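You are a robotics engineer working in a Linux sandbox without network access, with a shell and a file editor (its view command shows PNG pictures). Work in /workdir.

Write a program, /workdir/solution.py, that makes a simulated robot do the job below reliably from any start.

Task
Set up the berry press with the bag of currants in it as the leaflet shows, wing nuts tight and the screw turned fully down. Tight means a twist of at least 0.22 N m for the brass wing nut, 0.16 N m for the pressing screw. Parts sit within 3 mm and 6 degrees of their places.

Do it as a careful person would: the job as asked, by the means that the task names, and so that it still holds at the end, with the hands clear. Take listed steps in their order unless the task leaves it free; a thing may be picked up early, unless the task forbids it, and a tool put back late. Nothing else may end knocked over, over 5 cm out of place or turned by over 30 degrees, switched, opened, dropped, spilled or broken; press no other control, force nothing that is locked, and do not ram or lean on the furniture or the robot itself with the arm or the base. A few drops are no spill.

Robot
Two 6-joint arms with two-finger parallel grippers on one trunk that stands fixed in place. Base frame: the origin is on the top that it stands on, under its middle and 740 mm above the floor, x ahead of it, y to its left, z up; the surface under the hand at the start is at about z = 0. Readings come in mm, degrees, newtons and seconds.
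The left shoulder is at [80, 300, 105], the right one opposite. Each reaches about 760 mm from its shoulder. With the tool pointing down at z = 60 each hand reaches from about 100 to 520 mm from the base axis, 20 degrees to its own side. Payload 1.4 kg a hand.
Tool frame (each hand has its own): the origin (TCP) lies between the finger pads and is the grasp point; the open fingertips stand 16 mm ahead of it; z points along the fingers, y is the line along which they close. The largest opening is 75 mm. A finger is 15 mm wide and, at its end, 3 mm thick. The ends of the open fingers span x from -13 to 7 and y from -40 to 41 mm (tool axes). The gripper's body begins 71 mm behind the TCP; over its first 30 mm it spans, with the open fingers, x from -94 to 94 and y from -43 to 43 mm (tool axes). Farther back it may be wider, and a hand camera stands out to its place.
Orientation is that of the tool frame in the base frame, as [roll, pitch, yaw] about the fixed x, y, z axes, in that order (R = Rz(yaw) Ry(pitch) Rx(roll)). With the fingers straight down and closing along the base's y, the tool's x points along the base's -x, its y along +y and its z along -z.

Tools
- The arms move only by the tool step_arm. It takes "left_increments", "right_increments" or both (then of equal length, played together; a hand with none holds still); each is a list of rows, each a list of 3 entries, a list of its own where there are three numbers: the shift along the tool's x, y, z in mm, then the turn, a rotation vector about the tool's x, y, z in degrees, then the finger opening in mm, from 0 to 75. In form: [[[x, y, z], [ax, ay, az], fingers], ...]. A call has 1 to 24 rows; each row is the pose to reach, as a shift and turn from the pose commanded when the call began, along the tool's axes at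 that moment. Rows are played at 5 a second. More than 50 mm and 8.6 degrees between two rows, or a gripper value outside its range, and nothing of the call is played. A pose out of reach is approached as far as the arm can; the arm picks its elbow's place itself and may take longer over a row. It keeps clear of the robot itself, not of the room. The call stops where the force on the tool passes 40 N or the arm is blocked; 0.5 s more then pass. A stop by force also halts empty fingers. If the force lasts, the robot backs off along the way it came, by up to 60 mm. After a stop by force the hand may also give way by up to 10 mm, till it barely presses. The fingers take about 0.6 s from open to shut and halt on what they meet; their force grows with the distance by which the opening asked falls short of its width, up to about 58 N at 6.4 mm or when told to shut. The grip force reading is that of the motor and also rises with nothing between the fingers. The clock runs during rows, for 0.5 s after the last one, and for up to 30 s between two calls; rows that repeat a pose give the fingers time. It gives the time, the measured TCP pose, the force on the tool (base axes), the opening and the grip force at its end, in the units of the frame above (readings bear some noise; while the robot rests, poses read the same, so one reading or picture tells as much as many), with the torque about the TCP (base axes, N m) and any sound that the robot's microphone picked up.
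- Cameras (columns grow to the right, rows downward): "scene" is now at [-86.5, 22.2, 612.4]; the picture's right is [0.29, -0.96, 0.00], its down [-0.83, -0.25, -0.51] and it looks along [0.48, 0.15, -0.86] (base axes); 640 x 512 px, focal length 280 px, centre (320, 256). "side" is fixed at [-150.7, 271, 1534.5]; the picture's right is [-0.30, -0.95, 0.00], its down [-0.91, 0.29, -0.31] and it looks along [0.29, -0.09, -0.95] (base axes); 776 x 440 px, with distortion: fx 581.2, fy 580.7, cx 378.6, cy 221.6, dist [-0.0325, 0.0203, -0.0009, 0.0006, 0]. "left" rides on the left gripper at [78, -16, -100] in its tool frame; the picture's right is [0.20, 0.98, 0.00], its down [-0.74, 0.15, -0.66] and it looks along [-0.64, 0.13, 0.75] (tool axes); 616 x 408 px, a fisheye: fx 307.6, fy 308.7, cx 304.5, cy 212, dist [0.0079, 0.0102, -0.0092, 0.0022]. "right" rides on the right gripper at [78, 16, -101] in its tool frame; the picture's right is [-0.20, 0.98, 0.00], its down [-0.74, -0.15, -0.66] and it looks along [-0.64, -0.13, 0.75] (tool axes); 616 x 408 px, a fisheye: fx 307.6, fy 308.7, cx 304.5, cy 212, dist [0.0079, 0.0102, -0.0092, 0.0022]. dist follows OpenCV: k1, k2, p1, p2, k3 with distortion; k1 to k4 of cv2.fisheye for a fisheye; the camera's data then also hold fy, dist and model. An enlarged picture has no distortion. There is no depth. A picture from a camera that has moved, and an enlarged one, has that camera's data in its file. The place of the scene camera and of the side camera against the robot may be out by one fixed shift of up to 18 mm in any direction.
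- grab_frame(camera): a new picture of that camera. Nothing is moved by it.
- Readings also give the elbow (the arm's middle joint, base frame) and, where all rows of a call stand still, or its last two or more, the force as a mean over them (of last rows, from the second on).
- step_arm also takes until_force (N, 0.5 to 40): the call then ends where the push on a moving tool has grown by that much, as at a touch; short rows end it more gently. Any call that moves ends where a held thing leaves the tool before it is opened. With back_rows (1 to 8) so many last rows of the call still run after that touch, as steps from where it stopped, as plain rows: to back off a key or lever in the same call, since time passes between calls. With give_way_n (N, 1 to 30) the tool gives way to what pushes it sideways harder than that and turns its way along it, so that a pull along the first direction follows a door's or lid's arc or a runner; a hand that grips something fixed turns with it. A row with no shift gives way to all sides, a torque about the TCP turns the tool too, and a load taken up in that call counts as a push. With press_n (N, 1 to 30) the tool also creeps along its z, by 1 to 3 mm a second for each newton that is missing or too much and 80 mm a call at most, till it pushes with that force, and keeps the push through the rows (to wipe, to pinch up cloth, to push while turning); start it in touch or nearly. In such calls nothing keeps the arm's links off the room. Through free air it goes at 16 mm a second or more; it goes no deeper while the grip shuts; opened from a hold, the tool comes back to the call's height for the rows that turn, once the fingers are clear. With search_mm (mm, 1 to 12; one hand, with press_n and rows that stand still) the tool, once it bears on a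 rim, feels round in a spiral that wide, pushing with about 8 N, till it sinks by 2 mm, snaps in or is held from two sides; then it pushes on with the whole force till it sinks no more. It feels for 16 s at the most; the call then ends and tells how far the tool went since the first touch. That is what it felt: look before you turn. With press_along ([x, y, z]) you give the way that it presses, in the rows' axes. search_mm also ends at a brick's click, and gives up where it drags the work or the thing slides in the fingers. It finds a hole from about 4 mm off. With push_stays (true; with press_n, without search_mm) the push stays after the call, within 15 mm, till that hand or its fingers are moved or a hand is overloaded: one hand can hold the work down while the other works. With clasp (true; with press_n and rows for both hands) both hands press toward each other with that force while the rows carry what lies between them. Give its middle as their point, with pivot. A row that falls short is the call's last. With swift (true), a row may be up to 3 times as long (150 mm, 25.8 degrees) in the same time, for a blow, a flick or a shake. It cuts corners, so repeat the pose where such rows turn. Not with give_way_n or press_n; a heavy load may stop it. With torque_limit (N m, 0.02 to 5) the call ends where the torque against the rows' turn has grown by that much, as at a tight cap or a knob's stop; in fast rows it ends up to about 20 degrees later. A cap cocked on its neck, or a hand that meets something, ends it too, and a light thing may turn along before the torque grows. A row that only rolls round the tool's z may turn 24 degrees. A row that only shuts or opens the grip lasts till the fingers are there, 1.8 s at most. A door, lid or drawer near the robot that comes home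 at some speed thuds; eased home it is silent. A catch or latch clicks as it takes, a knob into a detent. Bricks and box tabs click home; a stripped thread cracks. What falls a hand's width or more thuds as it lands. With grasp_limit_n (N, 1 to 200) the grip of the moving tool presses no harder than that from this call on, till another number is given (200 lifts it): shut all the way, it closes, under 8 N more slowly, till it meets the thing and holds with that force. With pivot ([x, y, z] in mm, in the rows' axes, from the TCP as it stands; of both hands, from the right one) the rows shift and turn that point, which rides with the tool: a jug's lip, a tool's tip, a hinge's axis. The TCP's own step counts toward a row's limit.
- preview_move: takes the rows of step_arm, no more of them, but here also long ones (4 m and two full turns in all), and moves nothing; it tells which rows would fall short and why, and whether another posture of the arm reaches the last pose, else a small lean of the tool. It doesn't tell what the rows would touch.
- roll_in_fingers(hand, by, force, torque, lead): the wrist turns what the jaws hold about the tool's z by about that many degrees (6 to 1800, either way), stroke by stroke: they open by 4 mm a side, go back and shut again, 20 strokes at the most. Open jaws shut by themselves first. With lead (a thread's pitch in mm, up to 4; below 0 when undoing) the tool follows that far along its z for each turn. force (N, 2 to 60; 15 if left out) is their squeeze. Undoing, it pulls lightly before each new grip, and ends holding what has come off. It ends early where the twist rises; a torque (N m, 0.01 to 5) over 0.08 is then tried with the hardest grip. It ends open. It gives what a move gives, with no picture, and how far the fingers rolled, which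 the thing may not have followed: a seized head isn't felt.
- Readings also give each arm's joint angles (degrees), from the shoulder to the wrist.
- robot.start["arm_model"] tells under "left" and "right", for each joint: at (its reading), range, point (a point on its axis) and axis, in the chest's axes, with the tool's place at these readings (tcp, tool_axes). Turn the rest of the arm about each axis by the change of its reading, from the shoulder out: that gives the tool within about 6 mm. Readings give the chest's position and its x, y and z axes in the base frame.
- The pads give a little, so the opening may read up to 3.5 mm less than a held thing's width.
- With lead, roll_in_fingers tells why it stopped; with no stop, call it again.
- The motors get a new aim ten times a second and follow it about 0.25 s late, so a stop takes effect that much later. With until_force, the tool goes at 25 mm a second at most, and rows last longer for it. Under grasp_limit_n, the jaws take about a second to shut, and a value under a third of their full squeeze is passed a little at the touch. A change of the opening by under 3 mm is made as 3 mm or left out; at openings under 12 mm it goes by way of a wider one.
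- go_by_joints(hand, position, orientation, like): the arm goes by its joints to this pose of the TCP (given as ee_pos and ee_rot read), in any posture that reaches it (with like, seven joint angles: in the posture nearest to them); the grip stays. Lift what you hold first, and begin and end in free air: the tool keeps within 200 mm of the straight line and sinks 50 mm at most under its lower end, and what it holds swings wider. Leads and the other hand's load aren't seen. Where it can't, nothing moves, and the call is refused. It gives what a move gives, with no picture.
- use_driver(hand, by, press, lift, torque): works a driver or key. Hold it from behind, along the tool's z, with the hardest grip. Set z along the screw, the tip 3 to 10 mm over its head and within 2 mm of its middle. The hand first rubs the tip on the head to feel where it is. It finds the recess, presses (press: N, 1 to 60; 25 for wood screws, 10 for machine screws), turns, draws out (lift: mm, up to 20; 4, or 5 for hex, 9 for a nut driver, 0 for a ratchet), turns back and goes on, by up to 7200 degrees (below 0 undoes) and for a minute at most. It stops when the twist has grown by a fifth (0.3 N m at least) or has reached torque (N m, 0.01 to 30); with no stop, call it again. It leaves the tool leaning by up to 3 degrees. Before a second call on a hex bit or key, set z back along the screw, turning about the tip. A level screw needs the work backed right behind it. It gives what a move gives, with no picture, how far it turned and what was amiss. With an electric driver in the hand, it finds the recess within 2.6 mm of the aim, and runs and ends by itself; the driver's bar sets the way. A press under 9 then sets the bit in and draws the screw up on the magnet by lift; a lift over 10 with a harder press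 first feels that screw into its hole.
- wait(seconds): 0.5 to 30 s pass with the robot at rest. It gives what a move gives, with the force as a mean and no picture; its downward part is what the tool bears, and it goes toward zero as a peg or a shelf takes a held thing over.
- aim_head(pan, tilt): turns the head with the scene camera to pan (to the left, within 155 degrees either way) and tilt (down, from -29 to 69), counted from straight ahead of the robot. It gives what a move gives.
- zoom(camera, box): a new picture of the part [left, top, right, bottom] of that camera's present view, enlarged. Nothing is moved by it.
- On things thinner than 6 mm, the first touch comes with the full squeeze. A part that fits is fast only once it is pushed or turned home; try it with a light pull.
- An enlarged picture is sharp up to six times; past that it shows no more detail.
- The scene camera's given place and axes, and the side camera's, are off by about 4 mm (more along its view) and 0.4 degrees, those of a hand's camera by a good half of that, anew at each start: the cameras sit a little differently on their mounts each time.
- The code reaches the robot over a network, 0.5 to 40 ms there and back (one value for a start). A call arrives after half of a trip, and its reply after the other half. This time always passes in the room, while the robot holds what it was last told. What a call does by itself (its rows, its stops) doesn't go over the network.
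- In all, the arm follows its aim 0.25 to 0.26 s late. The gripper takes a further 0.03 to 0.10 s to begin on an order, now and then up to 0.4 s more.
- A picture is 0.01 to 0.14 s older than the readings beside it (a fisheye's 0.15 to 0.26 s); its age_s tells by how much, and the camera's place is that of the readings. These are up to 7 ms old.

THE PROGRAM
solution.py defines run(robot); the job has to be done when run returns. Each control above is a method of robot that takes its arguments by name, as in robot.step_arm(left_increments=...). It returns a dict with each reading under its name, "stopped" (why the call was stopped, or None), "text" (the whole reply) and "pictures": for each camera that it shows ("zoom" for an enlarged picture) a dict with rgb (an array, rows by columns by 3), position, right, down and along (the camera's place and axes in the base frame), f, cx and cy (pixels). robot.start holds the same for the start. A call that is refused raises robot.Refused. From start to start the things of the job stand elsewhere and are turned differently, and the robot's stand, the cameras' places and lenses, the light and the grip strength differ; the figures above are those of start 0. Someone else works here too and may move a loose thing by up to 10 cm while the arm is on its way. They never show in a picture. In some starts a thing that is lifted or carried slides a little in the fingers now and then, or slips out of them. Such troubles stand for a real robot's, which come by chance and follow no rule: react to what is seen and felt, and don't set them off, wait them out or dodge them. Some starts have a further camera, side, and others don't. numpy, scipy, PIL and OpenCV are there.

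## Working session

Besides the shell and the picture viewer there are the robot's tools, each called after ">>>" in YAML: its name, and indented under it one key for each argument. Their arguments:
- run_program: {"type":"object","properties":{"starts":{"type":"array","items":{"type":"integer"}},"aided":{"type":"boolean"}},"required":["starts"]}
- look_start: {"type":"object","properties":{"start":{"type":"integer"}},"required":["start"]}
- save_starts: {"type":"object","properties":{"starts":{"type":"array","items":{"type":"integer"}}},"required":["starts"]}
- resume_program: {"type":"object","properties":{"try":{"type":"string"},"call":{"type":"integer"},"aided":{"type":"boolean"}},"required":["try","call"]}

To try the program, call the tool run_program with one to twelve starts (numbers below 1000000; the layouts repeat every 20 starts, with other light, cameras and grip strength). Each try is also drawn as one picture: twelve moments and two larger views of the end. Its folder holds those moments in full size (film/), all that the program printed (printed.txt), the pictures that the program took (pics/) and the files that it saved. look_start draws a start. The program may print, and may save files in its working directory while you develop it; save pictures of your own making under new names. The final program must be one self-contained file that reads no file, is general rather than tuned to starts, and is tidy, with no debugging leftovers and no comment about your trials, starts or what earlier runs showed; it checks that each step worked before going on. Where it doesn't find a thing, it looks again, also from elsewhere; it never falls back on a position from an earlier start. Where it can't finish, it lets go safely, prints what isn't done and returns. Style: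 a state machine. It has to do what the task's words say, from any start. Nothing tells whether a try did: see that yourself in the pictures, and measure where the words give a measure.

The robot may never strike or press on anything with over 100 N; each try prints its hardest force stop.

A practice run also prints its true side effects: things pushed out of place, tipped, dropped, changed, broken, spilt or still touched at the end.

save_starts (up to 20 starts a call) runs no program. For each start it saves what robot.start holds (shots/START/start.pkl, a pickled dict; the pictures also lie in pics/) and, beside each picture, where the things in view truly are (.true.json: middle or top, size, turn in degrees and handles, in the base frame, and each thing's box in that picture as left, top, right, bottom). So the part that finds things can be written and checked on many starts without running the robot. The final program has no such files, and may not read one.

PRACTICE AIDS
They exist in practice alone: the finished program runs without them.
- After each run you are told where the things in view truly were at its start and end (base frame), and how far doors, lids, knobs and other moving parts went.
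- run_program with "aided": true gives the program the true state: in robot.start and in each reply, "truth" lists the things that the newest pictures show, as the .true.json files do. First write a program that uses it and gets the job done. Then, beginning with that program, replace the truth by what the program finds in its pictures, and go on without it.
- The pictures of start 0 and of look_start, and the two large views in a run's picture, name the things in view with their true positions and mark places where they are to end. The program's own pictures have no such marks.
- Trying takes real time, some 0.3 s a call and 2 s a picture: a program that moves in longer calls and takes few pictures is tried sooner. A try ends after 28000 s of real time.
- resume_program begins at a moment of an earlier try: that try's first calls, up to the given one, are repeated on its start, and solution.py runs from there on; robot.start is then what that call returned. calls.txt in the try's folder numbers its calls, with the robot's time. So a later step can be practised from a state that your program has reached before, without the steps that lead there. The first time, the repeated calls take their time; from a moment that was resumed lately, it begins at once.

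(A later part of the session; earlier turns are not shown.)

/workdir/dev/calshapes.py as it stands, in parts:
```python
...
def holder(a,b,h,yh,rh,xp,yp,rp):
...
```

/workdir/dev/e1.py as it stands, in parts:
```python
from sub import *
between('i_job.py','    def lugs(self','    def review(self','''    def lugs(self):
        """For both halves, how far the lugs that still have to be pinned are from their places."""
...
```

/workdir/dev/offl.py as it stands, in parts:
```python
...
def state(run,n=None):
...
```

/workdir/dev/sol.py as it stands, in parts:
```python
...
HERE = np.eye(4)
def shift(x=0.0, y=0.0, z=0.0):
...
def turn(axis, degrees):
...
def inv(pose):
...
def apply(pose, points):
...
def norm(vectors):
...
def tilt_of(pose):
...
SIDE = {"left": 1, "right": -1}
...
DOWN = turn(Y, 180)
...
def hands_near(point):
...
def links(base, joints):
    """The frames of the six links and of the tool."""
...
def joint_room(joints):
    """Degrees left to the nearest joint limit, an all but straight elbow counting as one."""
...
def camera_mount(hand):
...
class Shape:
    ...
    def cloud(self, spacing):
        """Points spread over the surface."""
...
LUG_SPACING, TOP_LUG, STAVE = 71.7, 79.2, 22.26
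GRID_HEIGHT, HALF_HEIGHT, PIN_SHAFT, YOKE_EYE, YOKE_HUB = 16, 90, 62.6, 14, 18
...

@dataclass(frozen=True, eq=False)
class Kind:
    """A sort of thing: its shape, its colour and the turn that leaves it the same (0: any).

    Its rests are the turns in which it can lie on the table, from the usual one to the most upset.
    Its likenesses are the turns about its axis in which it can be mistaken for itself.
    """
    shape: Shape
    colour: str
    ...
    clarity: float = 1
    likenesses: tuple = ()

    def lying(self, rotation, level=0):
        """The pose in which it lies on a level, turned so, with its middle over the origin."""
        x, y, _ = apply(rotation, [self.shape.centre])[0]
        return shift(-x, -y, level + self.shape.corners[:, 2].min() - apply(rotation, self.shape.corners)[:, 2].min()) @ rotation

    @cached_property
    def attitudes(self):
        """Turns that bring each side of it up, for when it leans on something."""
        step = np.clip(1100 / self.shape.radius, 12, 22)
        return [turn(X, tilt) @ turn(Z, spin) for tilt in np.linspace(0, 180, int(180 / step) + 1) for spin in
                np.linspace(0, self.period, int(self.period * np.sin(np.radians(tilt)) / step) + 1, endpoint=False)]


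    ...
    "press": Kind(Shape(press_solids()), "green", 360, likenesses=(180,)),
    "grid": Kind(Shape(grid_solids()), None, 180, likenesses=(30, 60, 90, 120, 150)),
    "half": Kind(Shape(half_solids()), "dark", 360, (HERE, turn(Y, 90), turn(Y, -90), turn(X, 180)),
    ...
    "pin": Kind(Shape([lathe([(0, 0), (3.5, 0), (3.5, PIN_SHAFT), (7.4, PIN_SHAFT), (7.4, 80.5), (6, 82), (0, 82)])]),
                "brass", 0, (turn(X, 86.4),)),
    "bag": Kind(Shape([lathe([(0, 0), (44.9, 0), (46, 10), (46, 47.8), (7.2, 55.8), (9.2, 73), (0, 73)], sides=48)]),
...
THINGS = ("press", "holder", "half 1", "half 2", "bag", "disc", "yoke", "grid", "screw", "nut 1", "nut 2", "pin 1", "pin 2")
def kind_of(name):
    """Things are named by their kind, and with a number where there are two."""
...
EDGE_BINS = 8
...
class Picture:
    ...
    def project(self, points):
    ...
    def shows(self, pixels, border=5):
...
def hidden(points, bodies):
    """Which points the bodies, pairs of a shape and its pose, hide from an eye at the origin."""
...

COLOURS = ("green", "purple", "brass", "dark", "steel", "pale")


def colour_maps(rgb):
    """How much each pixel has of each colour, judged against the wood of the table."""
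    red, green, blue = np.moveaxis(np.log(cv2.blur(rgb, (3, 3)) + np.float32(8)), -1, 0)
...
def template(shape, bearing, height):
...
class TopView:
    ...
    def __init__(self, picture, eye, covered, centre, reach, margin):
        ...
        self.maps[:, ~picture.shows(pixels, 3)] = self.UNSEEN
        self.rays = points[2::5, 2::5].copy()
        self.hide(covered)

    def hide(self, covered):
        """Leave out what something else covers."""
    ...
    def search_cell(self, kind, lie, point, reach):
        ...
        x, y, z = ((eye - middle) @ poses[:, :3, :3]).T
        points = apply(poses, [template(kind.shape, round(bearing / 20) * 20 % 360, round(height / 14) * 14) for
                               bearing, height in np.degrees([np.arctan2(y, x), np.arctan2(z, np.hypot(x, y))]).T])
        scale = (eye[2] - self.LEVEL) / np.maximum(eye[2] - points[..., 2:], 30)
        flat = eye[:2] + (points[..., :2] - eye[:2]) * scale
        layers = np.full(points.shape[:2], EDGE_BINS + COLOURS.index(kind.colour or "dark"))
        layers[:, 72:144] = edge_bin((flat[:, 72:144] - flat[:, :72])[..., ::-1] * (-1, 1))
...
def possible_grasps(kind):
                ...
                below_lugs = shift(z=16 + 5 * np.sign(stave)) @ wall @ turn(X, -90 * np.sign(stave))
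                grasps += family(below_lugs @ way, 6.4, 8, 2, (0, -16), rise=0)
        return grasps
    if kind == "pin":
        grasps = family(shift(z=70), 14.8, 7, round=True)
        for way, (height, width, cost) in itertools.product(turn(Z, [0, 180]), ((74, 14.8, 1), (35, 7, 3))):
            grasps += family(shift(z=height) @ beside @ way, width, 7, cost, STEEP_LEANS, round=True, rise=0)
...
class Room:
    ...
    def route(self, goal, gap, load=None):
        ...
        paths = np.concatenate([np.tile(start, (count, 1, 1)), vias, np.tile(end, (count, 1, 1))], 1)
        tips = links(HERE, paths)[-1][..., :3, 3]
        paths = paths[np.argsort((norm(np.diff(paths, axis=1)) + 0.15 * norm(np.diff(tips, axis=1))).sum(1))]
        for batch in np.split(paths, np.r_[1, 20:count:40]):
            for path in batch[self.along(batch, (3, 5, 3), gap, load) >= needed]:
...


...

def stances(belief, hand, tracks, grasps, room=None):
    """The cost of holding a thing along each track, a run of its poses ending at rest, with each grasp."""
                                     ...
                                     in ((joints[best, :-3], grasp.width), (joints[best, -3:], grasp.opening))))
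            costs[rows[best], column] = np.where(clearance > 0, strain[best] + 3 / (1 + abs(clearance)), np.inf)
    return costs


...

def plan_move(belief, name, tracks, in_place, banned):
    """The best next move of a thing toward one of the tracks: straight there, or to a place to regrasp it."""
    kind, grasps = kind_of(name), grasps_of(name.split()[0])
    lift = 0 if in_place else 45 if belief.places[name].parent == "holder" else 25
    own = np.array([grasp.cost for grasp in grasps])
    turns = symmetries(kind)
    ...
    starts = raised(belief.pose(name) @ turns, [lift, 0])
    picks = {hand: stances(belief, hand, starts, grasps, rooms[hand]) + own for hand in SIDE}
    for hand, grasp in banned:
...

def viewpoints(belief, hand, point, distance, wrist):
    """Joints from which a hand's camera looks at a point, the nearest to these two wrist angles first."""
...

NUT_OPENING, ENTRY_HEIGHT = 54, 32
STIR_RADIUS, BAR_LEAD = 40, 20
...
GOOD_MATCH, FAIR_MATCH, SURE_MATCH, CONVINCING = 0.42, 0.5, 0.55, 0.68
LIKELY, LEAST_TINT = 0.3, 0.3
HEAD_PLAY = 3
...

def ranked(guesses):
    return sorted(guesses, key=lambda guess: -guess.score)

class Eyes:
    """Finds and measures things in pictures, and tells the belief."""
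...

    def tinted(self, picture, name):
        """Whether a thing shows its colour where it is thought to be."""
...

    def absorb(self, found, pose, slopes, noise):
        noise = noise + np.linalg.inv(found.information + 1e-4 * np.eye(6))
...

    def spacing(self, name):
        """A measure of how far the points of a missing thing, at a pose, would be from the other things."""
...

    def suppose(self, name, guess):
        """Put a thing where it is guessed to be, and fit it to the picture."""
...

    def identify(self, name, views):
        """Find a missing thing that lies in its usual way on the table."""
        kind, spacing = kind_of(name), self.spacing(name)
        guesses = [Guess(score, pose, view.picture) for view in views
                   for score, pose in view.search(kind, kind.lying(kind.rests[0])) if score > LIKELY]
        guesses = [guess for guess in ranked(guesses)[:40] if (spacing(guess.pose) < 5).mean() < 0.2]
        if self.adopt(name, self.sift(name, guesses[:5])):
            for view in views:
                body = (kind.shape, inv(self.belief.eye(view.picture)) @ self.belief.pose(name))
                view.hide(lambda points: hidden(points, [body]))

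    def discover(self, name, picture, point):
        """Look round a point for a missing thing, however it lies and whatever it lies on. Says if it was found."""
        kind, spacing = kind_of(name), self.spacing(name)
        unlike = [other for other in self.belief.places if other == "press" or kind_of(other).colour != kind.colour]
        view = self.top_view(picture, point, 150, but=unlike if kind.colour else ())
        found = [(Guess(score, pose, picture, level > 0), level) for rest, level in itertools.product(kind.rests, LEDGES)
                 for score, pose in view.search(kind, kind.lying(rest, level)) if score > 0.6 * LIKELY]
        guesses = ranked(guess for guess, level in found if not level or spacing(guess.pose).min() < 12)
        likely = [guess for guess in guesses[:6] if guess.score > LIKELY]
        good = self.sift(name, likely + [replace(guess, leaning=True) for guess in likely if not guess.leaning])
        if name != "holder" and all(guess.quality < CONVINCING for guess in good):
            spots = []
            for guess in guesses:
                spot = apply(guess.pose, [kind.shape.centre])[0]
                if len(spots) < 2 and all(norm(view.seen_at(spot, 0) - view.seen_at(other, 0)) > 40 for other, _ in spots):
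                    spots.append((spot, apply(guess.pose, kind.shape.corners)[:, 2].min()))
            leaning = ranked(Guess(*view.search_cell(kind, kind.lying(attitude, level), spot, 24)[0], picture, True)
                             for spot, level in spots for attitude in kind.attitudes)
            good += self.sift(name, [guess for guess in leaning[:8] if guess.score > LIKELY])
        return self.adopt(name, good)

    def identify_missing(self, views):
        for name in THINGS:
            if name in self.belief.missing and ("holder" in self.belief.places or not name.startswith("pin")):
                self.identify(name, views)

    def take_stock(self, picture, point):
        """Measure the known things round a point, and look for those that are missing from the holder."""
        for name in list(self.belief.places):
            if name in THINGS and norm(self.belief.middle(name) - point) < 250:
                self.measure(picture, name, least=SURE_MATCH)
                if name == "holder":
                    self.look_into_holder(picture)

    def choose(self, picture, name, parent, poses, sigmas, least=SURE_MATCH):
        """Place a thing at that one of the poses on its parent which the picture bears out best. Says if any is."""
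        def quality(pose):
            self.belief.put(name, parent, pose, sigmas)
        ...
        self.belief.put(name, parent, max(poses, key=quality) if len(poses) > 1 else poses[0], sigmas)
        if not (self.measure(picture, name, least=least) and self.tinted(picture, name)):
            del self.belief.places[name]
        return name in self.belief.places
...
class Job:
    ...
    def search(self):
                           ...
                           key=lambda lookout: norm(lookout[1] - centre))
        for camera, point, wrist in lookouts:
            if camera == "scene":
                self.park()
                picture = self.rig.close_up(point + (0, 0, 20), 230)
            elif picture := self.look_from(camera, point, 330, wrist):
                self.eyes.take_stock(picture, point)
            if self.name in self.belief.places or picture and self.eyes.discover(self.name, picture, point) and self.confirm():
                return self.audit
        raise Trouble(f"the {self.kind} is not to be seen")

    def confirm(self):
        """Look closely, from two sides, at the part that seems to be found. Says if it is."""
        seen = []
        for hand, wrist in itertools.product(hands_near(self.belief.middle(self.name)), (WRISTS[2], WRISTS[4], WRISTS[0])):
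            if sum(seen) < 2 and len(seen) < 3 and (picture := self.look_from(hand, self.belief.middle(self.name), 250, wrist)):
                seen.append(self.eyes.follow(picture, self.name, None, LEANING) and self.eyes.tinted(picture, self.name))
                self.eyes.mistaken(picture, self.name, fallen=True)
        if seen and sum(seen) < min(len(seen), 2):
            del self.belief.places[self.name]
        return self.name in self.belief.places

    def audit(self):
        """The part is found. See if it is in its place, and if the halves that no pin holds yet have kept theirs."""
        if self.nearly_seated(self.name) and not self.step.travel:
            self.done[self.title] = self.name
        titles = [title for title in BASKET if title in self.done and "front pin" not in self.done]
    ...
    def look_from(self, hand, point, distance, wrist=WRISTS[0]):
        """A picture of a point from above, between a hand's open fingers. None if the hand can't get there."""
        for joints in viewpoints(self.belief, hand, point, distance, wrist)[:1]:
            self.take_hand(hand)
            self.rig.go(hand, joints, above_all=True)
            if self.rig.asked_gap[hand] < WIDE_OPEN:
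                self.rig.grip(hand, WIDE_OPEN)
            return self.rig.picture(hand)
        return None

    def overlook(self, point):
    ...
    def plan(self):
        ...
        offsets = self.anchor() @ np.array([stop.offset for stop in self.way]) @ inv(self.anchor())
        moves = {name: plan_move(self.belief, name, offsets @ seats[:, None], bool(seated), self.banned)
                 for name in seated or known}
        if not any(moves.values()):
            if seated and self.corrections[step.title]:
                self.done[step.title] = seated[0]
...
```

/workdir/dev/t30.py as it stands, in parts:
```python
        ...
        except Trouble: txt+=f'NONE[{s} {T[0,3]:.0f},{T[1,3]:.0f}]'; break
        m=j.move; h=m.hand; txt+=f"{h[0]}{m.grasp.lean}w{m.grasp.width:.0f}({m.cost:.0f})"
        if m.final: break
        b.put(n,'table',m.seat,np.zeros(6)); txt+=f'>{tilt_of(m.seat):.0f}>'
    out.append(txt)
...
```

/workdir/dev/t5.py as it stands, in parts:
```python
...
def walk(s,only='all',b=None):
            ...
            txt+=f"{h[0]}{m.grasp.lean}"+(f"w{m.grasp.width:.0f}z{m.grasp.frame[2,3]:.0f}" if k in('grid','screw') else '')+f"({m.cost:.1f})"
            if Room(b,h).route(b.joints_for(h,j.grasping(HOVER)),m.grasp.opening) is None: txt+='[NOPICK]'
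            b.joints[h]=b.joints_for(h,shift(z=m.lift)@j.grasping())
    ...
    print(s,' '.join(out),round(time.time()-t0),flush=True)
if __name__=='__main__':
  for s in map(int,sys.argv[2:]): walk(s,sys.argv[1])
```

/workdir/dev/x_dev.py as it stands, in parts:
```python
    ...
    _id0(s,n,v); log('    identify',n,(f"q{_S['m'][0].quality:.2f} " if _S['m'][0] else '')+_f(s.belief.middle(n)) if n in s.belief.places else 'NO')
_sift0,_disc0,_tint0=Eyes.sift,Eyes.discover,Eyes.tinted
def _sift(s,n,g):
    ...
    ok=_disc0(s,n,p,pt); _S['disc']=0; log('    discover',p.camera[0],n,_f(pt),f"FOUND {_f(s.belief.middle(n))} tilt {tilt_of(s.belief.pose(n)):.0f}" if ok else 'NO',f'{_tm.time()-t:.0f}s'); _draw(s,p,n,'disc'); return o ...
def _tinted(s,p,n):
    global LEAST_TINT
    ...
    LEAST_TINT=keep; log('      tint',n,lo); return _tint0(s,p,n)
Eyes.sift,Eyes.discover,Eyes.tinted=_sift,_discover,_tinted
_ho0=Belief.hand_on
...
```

View /workdir/m.png

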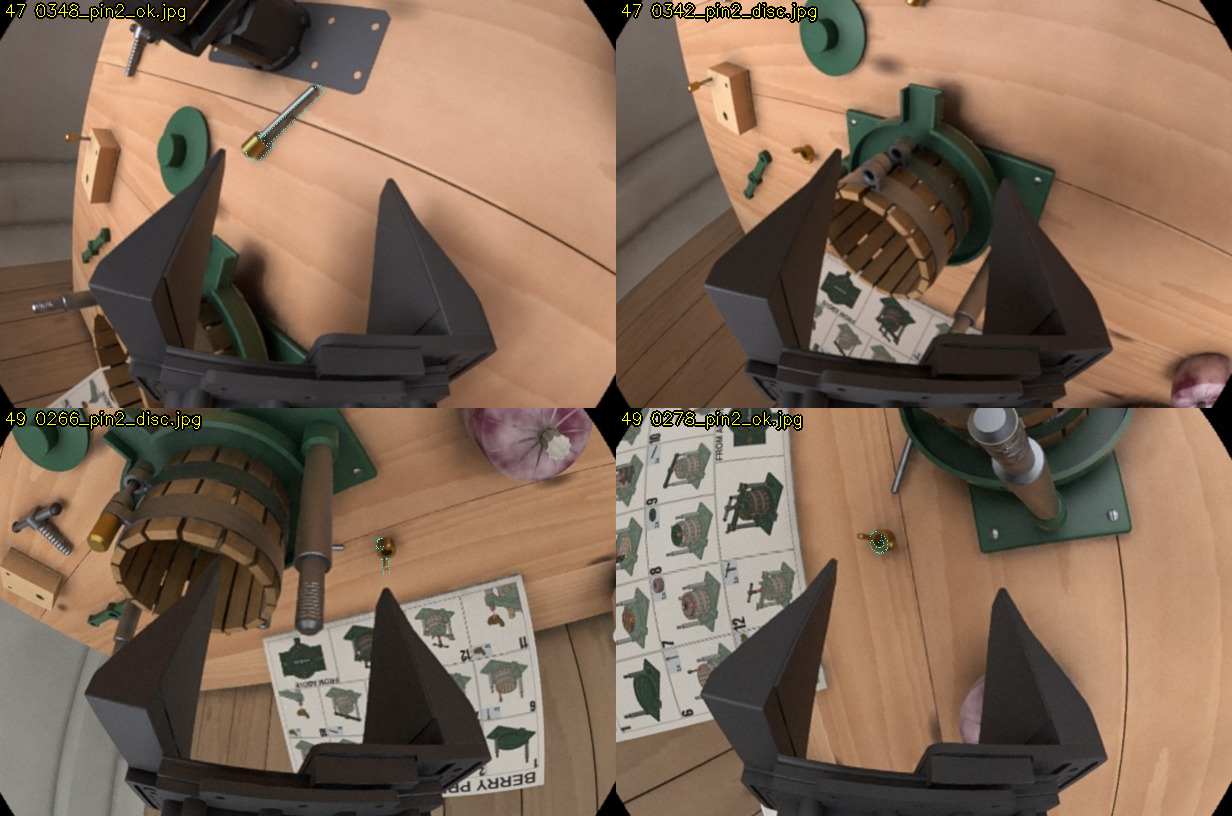

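```bash
cd /workdir/dev && grep -E "FORCED|discover|Trouble|tint|== (audit|search|approach|set_aside|check)" /workdir/runs/035_start45/log.txt | sed 's/ wall.*//' | cut -c1-100 | uniq | sed -n 1,75p
```

```text
[25 21]       tint pin 1 0.3
[25 21]       tint pin 2 0.4
[54 91] == approach | grid grid left lean 16 w56.7 cost 2.7 final True
[65 109] !! Trouble the left arm was stopped: stopped in row 8 (left hand): the held thing left the 
[66 110] == search | grid grid 
[69 116]     discover l grid 508.0 247.8 0.0 FOUND 505.9 304.9 8.0 tilt 0 1s
[71 120]       tint grid 0.8
[74 126]       tint grid 0.8
[74 126] == audit | grid grid 
[74 126] == approach | grid grid left lean 16 w56.7 cost 2.6 final True
[91 149] == check | grid grid 
[94 160] == approach | left half half 1 right lean 16 w6.4 cost 1.1 final True
[112 190] == check | left half half 1 
[115 204] == approach | right half half 2 left lean 16 w6.4 cost 5.5 final False
[117 209] == search | right half half 2 
[120 215]     discover l half 2 307.6 368.1 0.0 FOUND 301.1 460.3 45.0 tilt 0 9s
[123 230]       tint half 2 0.8
[126 238]       tint half 2 0.8
[126 238] == audit | right half half 2 
[128 242] == approach | right half half 2 left lean 16 w6.4 cost 5.1 final False
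[144 267]   > FORCED DROP @ 287.9 281.2 123.5 gap 0.0
[144 267] !! Trouble the left arm was stopped: forced: held thing left
[145 269] == search | right half half 2 
[148 274]     discover l half 2 291.7 248.8 0.0 FOUND 323.7 310.0 45.5 tilt 0 11s
[151 289]       tint half 2 0.8
[154 297]       tint half 2 0.8
[154 297] == audit | right half half 2 
[156 301] == approach | right half half 2 left lean 16 w6.4 cost 4.9 final False
[176 338] == approach | right half half 2 right lean 16 w6.4 cost 2.0 final True
[212 379] == check | right half half 2 
[213 379] == approach | front pin pin 1 right lean 24 w14.8 cost 1.1 final True
[245 419] == check | front pin pin 1 
[249 422] == approach | front pin pin 1 right lean 16 w14.8 cost 1.9 final True
[261 434] == check | front pin pin 1 
[265 438] == approach | back pin pin 2 right lean 32 w14.8 cost 1.9 final True
[276 452]   > FORCED DROP @ 211.2 -393.3 147.7 gap 0.0
[276 452] !! Trouble the pin has slipped out of the fingers
[277 453] == search | back pin pin 2 
[279 457]     discover s pin 2 212.6 -395.4 0.0 FOUND 218.6 -403.0 32.0 tilt 4 1s
[283 465]       tint pin 2 0.4
[285 468]       tint pin 2 0.4
[285 468] == audit | back pin pin 2 
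[285 468] == approach | back pin pin 2 right lean 32 w14.8 cost 1.9 final True
[318 509] !! Trouble the pin does not go into its place
[342 534] == check | back pin pin 2 
[348 545] == approach | bag bag left lean 32 w17 cost 1.3 final True
[364 570]   > FORCED DROP @ 356.9 -42.1 207.8 gap 0.0
[364 570] !! Trouble the left arm was stopped: forced: held thing left
[368 576]       tint bag 0.8
[368 576] == audit | bag bag 
[370 584] == approach | bag bag right lean 16 w17 cost 0.7 final True
[401 612] == check | bag bag 
[402 612] == approach | back pin pin 2 right lean 24 w14.8 cost 2.5 final True
[416 624] == check | back pin pin 2 
[420 627] == approach | disc disc right lean 16 w37 cost 0.7 final True
[431 641]   > FORCED DROP @ 201.0 -13.1 185.1 gap 0.0
[431 641] !! Trouble the right arm was stopped: forced: held thing left
[432 643] == search | disc disc 
[435 646]     discover r disc 213.6 -20.9 0.0 FOUND 175.6 -48.0 14.0 tilt 0 0s
[437 651]       tint disc 0.8
[440 658]       tint disc 0.8
[440 658] == audit | disc disc 
[440 658] == approach | disc disc right lean 16 w37 cost 0.7 final True
[460 682] == check | disc disc 
[461 682] == approach | disc disc right lean 16 w37 cost 1.1 final True
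[475 696] == check | disc disc 
[476 696] == approach | yoke yoke right lean 24 w33.8 cost 2.2 final True
[497 719] == check | yoke yoke 
[498 719] == approach | left nut nut 1 right lean 32 w21 cost 3.1 final True
[523 751] == check | left nut nut 1 
[524 751] == approach | right nut nut 2 right lean 24 w43 cost 2.7 final True
[545 772] == check | right nut nut 2 
[546 772] == approach | screw screw right lean 16 w13.4 cost 3.0 final True
[566 796] == check | screw screw 
```

```bash
cd /workdir/dev && cat > t34.py <<'EOF'
from t5 import *
b=world(9); b.places.pop('nut 1')
for d in (330,250):
  print(d)
  for x in range(100,600,80):
    row=[]
    for y in range(-100,750,100):
        v=viewpoints(b,'left',np.array([x,y,0.]),d,(0,0))
        if len(v):
            T=b.frames('left',v[0])[-1]; c=apply(T,[camera_mount('left')])[0]; row.append(f'{len(v):2d}/{np.degrees(np.arccos(c[2]/np.linalg.norm(c-(x,y,0)))):2.0f}')
        else: row.append('  -  ')
    print(x,' '.join(row))
EOF
export OMP_NUM_THREADS=1; python3 t34.py
```

```text
330
100 15/38 38/44   -     -     -     -     -   74/44 75/44
180 32/44 50/44  3/34   -     -     -    2/41 75/44 74/44
260 52/44 56/44 65/44   -     -    3/41 68/44 74/44 75/44
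340 61/44 56/44 69/44 77/44 64/44 76/44 74/44 75/44 74/44
420 25/44 43/44 31/44 60/44 73/44 75/44 74/44 75/44 68/44
500 13/41 52/44 31/44 51/44 71/44 73/44 75/44 71/44 33/41
580 10/41 26/41 47/44 64/44 74/44 70/44 53/44 30/41 15/41
250
100   -     -     -     -     -     -     -     -     -  
180   -     -     -     -     -     -     -     -     -  
260   -     -     -     -     -     -     -     -     -  
340   -     -     -     -     -     -     -     -     -  
420   -     -     -     -     -     -     -     -     -  
500   -     -     -     -     -     -     -     -     -  
580   -     -     -     -     -     -     -     -     -  
```

```bash
cd /workdir/dev && python3 - <<'EOF'
from sub import *
# two-tone pin, grid attitudes
sub('c_vision.py','''COLOURS = ("green", "purple", "brass", "dark", "steel", "pale")


''','')
sub('b_shapes.py','''@dataclass(frozen=True, eq=False)
class Kind:''','''COLOURS = ("green", "purple", "brass", "dark", "steel", "pale")


@dataclass(frozen=True, eq=False)
class Kind:''')
sub('b_shapes.py','''    Its likenesses are the turns about its axis in which it can be mistaken for itself.
''','''    Its likenesses are the turns about its axis in which it can be mistaken for itself.
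    Above the height of its head it is of brass. Tilted by more than the most tilt, it is the same as tilted less.
''')
sub('b_shapes.py','''    likenesses: tuple = ()

''','''    likenesses: tuple = ()
    head: float = np.inf
    most_tilt: float = 180

    def colours(self, points):
        return np.where(points[..., 2] > self.head, COLOURS.index("brass"), COLOURS.index(self.colour or "dark"))

    def looks_like(self, other):
        return np.isin(self.colours(self.shape.corners), other.colours(other.shape.corners)).any()

''')
sub('b_shapes.py','np.linspace(0, 180, int(180 / step) + 1)','np.linspace(0, self.most_tilt, int(self.most_tilt / step) + 1)')
sub('b_shapes.py','likenesses=(30, 60, 90, 120, 150))','likenesses=(30, 60, 90, 120, 150), most_tilt=90)')
sub('b_shapes.py','"brass", 0, (turn(X, 86.4),)),','"steel", 0, (turn(X, 86.4),), head=PIN_SHAFT),')
sub('c_vision.py','''        points = apply(poses, [template(kind.shape, round(bearing / 20) * 20 % 360, round(height / 14) * 14) for
                               bearing, height in np.degrees([np.arctan2(y, x), np.arctan2(z, np.hypot(x, y))]).T])
''','''        templates = np.array([template(kind.shape, round(bearing / 20) * 20 % 360, round(height / 14) * 14) for
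                              bearing, height in np.degrees([np.arctan2(y, x), np.arctan2(z, np.hypot(x, y))]).T])
        points = apply(poses, templates)
''')
sub('c_vision.py','layers = np.full(points.shape[:2], EDGE_BINS + COLOURS.index(kind.colour or "dark"))','layers = EDGE_BINS + kind.colours(templates)')
sub('c_vision.py','self.rays = points[2::5, 2::5].copy()','self.rays = 1.2 * points[2::5, 2::5]')
# eyes
between('g_eyes.py','    def tinted(','    def absorb(','''    def tint(self, picture, name):
        """How much of its colour a thing shows where it is thought to be; NaN if too little of it is in view."""
        kind = kind_of(name)
        surface = kind.shape.cloud(kind.shape.radius / 12)
        points = apply(inv(self.belief.eye(picture)) @ self.belief.pose(name), surface)
        pixels = picture.project(points)
        seen = picture.shows(pixels) & ~self.cover(picture)(points)
        if seen.sum() < 8:
            return np.nan
        columns, rows = pixels[seen].round().astype(int).T
        return picture.colours[kind.colours(surface[seen]), rows, columns].mean() if kind.colour else 1

''')
sub('g_eyes.py','''        if not (self.measure(picture, name, least=least) and self.tinted(picture, name)):
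''','''        if not self.measure(picture, name, least=least) or self.tint(picture, name) < LEAST_TINT:
''')
sub('g_eyes.py','LIKELY, LEAST_TINT = 0.3, 0.3','LIKELY, LEAST_TINT = 0.3, 0.25')
between('g_eyes.py','    def spacing(','    def suppose(','')
sub('g_eyes.py','''class Eyes:''','''class Surroundings:
    """The other things, by which to judge where one thing can be."""

    def __init__(self, belief, name):
        self.points = kind_of(name).shape.cloud(kind_of(name).shape.radius / 10)
        self.tree = cKDTree(np.vstack([apply(belief.pose(other), kind_of(other).shape.cloud(3))
                                       for other in belief.places if other != name]))

    def near(self, pose, distance):
        return self.tree.query(apply(pose, self.points), distance_upper_bound=distance)[0] < distance

    def admit(self, pose):
        return self.near(pose, 5).mean() < 0.2

    def support(self, pose, tolerance):
        """Whether the thing's middle is over what it touches."""
        points = apply(pose, self.points)
        touching = points[self.near(pose, tolerance) | (points[:, 2] < tolerance)] - points.mean(0)
        return (touching @ turn(Z, np.arange(0, 360, 30))[:, :3, 0].T).max(0, initial=-np.inf).min() > -tolerance / 2


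class Eyes:''')
between('g_eyes.py','    def identify(','    def identify_missing','''    def identify(self, name, views):
        """Find a missing thing that lies in its usual way on the table."""
        kind, others = kind_of(name), Surroundings(self.belief, name)
        guesses = [Guess(score, pose, view.picture) for view in views
                   for score, pose in view.search(kind, kind.lying(kind.rests[0]))]
        if self.adopt(name, self.sift(name, best_of(guesses, 5, others.admit))):
            for view in views:
                body = (kind.shape, inv(self.belief.eye(view.picture)) @ self.belief.pose(name))
                view.hide(lambda points: hidden(points, [body]))

    def discover(self, name, picture, point):
        """Look round a point for a missing thing, however it lies and whatever it lies on. Says if it was found."""
        kind, others = kind_of(name), Surroundings(self.belief, name)
        unlike = [other for other in self.belief.places if other == "press" or not kind.looks_like(kind_of(other))]
        view = self.top_view(picture, point, 180, but=unlike if kind.colour else ())

        def stable(pose):
            return others.support(pose, 14)

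        guesses = best_of([Guess(score, pose, picture, level > 0) for rest, level in itertools.product(kind.rests, LEDGES)
                           for score, pose in view.search(kind, kind.lying(rest, level))], 20, stable, 0.6 * LIKELY)
        likely = best_of(guesses, 6, stable)
        good = self.sift(name, likely + [replace(guess, leaning=True) for guess in likely if not guess.leaning])
        if name != "holder" and all(guess.quality < CONVINCING for guess in good):
            spots = []
            for guess in guesses:
                spot = apply(guess.pose, [kind.shape.centre])[0]
                if len(spots) < 2 and all(norm(view.seen_at(spot, 0) - view.seen_at(other, 0)) > 40 for other, _ in spots):
                    spots.append((spot, apply(guess.pose, kind.shape.corners)[:, 2].min()))
            leaning = [Guess(*view.search_cell(kind, kind.lying(attitude, level), spot, 24)[0], picture, True)
                       for spot, level in spots for attitude in kind.attitudes]
            good += self.sift(name, best_of(leaning, 8, stable))
        return self.adopt(name, good)

''')
between('g_eyes.py','def ranked(','class Surroundings','''def best_of(guesses, count, possible, least=LIKELY):
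    """So many of the guesses with the highest scores, among those whose poses are possible."""
    ranked = sorted((guess for guess in guesses if guess.score > least), key=lambda guess: -guess.score)
    return list(itertools.islice((guess for guess in ranked if possible(guess.pose)), count))


''')
between('g_eyes.py','    def take_stock(','    def choose(','''    def take_stock(self, picture, point):
        """Measure the loose things round a point, forget those that have plainly gone, and look into the holder."""
        for name in THINGS[1:]:
            place = self.belief.places.get(name)
            if place and place.parent == "table" and norm(self.belief.middle(name) - point) < 250:
                if not self.measure(picture, name, on_top(2, 2), SURE_MATCH) and self.tint(picture, name) < LEAST_TINT / 2:
                    self.belief.forget(name)
                elif name == "holder":
                    self.look_into_holder(picture)

''')
# job
between('i_job.py','        for camera, point, wrist in lookouts:','    def audit','''        for camera, point, wrist in lookouts:
            if camera == "scene":
                self.park()
            picture = self.look_from(camera, point, 330, wrist) if wrist else self.rig.close_up(point + (0, 0, 20), 250)
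            if picture:
                self.eyes.take_stock(picture, point)
                if self.name in self.belief.places or self.eyes.discover(self.name, picture, point):
                    self.eyes.identify_missing([self.eyes.top_view(picture, point, 180)])
                    if self.confirm():
                        return self.audit
                    self.belief.forget(self.name)
        self.belief.last_seen[self.name] = centre
        raise Trouble(f"the {self.kind} is not to be seen")

    def confirm(self):
        """Look closely, from two sides, at the part that seems to be found. Says if it is."""
        name, seen = self.name, []
        for hand, wrist in itertools.product(hands_near(self.belief.middle(name)), (WRISTS[2], WRISTS[4], WRISTS[0])):
            if sum(seen) < 2 and len(seen) < 3 and (picture := self.look_from(hand, self.belief.middle(name), 250, wrist)):
                matched = self.eyes.follow(picture, name, None, LEANING / 3 if any(seen) else LEANING)
                matched = self.eyes.mistaken(picture, name, fallen=True) or matched
                seen.append(matched and self.eyes.tint(picture, name) > LEAST_TINT)
        return sum(seen) >= min(len(seen), 2) and Surroundings(self.belief, name).support(self.belief.pose(name), 8)

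''')
sub('i_job.py','''        for joints in viewpoints(self.belief, hand, point, distance, wrist)[:1]:
            self.take_hand(hand)
            self.rig.go(hand, joints, above_all=True)
            if self.rig.asked_gap[hand] < WIDE_OPEN:
                self.rig.grip(hand, WIDE_OPEN)
            return self.rig.picture(hand)
        return None
''','''        joints = viewpoint(self.belief, hand, point, distance, wrist)
        if joints is None:
            return None
        self.take_hand(hand)
        self.rig.go(hand, joints, above_all=True)
        if self.rig.asked_gap[hand] < WIDE_OPEN:
            self.rig.grip(hand, WIDE_OPEN)
        return self.rig.picture(hand)
''')
sub('i_job.py','''        moves = {name: plan_move(self.belief, name, offsets @ seats[:, None], bool(seated), self.banned)
                 for name in seated or known}
        if not any(moves.values()):
''','''        for slack in (0,) if seated else (0, 4, 8):
            moves = {name: plan_move(self.belief, name, offsets @ seats[:, None], bool(seated), self.banned, slack)
                     for name in seated or known}
            if any(moves.values()):
                break
        else:
''')
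# planner
between('e_planner.py','def viewpoints(','NUT_OPENING, ENTRY','''def viewpoint(belief, hand, point, distance, wrist):
    """Joints, near to these two wrist angles, from which a hand's camera looks down at a point. Else None."""
    bearing, lean, roll, far = np.array(list(itertools.product(
        range(0, 360, 15), range(0, 71, 10), range(-120, 121, 20), (distance, 1.25 * distance)))).T
    aims = camera_mount(hand) + np.outer(far, (-0.41, 0, 0.91))
    tools = shift(*point) @ turn(Z, bearing) @ turn(Y, -lean) @ DOWN @ turn(Z, roll) @ shift(*-aims.T)
    slant = np.degrees(np.arccos((apply(tools, [camera_mount(hand)])[:, 0, 2] - point[2]) / far))
    joints = belief.joints_for(hand, tools)
    costs = norm(joints[:, 4:] - wrist) + 0.2 * norm(joints - belief.joints[hand]) + slant + far / 2
    fit = (joint_room(joints) > 6) & (slant < 45)
    joints = joints[fit][np.argsort(costs[fit])[:400]]
    if not len(joints):
        return None
    return next(iter(joints[Room(belief, hand, above_all=True).clearance(joints, WIDE_OPEN) >= Room.FAR]), None)


''')
sub('e_planner.py','def plan_move(belief, name, tracks, in_place, banned):','def plan_move(belief, name, tracks, in_place, banned, slack):')
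sub('e_planner.py','''    """The best next move of a thing toward one of the tracks: straight there, or to a place to regrasp it."""''','''    """The best next move of a thing toward one of the tracks: straight there, or to a place to regrasp it.

    With slack, the hand may come so much nearer to other things in picking it up.
    """''')
sub('e_planner.py','picks = {hand: stances(belief, hand, starts, grasps, rooms[hand]) + own for hand in SIDE}','picks = {hand: stances(belief, hand, starts, grasps, rooms[hand], slack) + own for hand in SIDE}')
sub('e_planner.py','def stances(belief, hand, tracks, grasps, room=None):','def stances(belief, hand, tracks, grasps, room=None, slack=0):')
sub('e_planner.py','''            costs[rows[best], column] = np.where(clearance > 0, strain[best] + 3 / (1 + abs(clearance)), np.inf)''','''            crowding = np.where(clearance > 0, 3 / (1 + abs(clearance)), 3 - clearance)
            costs[rows[best], column] = np.where(clearance > -slack, strain[best] + crowding, np.inf)''')
sub('e_planner.py','''                grasps += family(below_lugs @ way, 6.4, 8, 2, (0, -16), rise=0)
''','''                grasps += family(below_lugs @ way, 6.4, 8, 2, (0, -16), rise=0)
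        for (side, height), way, angle in itertools.product(((-1, 28.4), (-1, 64.4), (1, 38.6)), turn(X, [90, -90]), range(0, 360, 24)):
            lug = shift(0, side * LUG_SPACING, height) @ way @ turn(Y, angle)
            grasps += family(lug @ shift(z=-5), 9.1, 7, 4, (0,), rise=0)
''')
sub('e_planner.py','''        tips = links(HERE, paths)[-1][..., :3, 3]
        paths = paths[np.argsort((norm(np.diff(paths, axis=1)) + 0.15 * norm(np.diff(tips, axis=1))).sum(1))]
''','''        tips = links(HERE, np.linspace(paths[:, :-1], paths[:, 1:], 3))[-1][..., :3, 3]
        lengths = (norm(np.diff(paths, axis=1)) + 0.15 * norm(tips[-1] - tips[0])).sum(1)
        paths = paths[np.argsort(lengths + 0.5 * (load is not None) * tips[..., 2].max((0, 2)))]
''')
s=open('x_dev.py').read()
i=s.index('def _tinted'); j=s.index('Eyes.sift,Eyes.discover,Eyes.tinted=')
s=s[:i]+"def _tint(s,p,n):\n    t=_tint0(s,p,n); log('      tint',n,f'{t:.2f}'); return t\n"+s[j:]
s=s.replace('Eyes.tinted=_sift,_discover,_tinted','Eyes.tint=_sift,_discover,_tint').replace('Eyes.discover,Eyes.tinted','Eyes.discover,Eyes.tint')
open('x_dev.py','w').write(s)
EOF
python3 build.py x_dev.py; export OMP_NUM_THREADS=1; cat > t35.py <<'EOF'
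from t5 import *
import sys
def chain(j,name):
    b=j.belief; txt=''; j.take_hand=lambda h:None; j.troubles.clear(); b.joints={h:park_joints(h) for h in SIDE}
    for it in range(5):
        try: j.plan()
        except Trouble: txt+='NONE'; break
        m=j.move; h=m.hand; txt+=f"{h[0]}{m.grasp.lean}w{m.grasp.width:.0f}({m.cost:.0f})"
        if Room(b,h).route(b.joints_for(h,j.grasping(HOVER)),m.grasp.opening) is None: txt+='[NOPICK]'
        b.joints[h]=b.joints_for(h,shift(z=m.lift)@j.grasping())
        r=Room(b,h,[j.name]).route(b.joints_for(h,j.target(j.way[0])@m.grasp.tool),m.grasp.width,apply(inv(m.grasp.tool),kind_of(name).shape.cloud(7)))
        txt+='[NOWAY]' if r is None else f"^{max(b.frames(h,q)[-1][2,3] for p in r for q in p):.0f}"
        b.joints[h]=park_joints(h)
        if m.final: break
        b.put(j.name,'table',m.seat,np.zeros(6)); txt+=f'>{tilt_of(m.seat):.0f}>'
    return txt
if __name__=='__main__':
  for a in sys.argv[1:]:
    run,n,name=a.split(':'); j=state(run.replace('/','_start'),int(n)); t0=time.time()
    if name=='grid' and j.belief.pose(name)[2,2]<0: p=j.belief.places[name]; p.remainder=p.remainder@shift(z=16)@turn(X,180)
    print(a,chain(j,name),round(time.time()-t0))
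EOF
python3 t35.py '035/44:138:half 1' '035/46:136:half 1' '035/48:110:grid'; python3 -c "
from sol import *
print(len(grasps_of('half')))"
```

```text
035/44:138:half 1 NONE 9
035/46:136:half 1 l56w6(18)^127>90>r-24w6(8)^250>0>r40w6(4)^252 21
035/48:110:grid NONE 1
271
```

```bash
cd /workdir/dev; ls; ls src; wc -l src/*; cat cfg.json; ls /workdir
```

```text
build.py
c1.py
c10.py
c11.py
c2.py
c3.py
c4.py
c5.py
c6.py
c7.py
c8.py
c9.py
calcore.py
calposes.pkl
calshapes.py
cf
cfg.json
col.pkl
cr.py
crop.py
e1.py
f1.py
f2.py
f3.py
fstat.py
k0.py
k1.py
kin.py
lg
o1.txt
o2.txt
offl.py
offl2.py
old_helpers.py
ov.py
p_bag.json
p_base.json
p_disc.json
p_grid.json
p_half.json
p_holder.json
p_nut.json
p_pin.json
p_screw.json
p_yoke.json
qstat.py
sheet.py
sol.py
sol_old.py
src
src_bak1
src_bak2
src_bak3
src_bak4
sstat.py
sub.py
t1.py
t10.py
t11.py
t12.py
t13.py
t14.py
t15.py
t16.py
t17.py
t18.py
t2.py
t20.py
t21.py
t22.py
t3.py
t30.py
t31.py
t32.py
t33.py
t34.py
t35.py
t4.py
t5.py
t6.py
t7.py
t8.py
t9.py
tr
x_collect.py
x_dev.py
x_exp.py
x_fric.py
a_geometry.py
b_shapes.py
c_vision.py
d_belief.py
e_planner.py
f_rig.py
g_eyes.py
h_places.py
i_job.py
   183 src/a_geometry.py
   230 src/b_shapes.py
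   328 src/c_vision.py
   151 src/d_belief.py
   415 src/e_planner.py
   156 src/f_rig.py
   287 src/g_eyes.py
    78 src/h_places.py
   654 src/i_job.py
  2482 total
{"draw": 1, "stop": 99, "states": ["survey", "calibrate", "sweep", "plan", "approach", "grasp", "carry", "fit", "release", "hunt", "search", "check", "prepare_nut", "wind", "tighten_nut", "prepare_screw", "stir", "tighten_screw", "leave", "recover", "set_aside", "give_up", "finish", "audit"], "keep": 0, "noturn": 1, "drops": {"grid": 0.5, "half": 0.8, "pin": 0.6, "bag": 0.6, "disc": 0.6, "yoke": 0.6, "nut": 0.6, "screw": 0.6}}dev
m.png
m0.png
m1.png
pics
runs
shots
solution.py
start0
```

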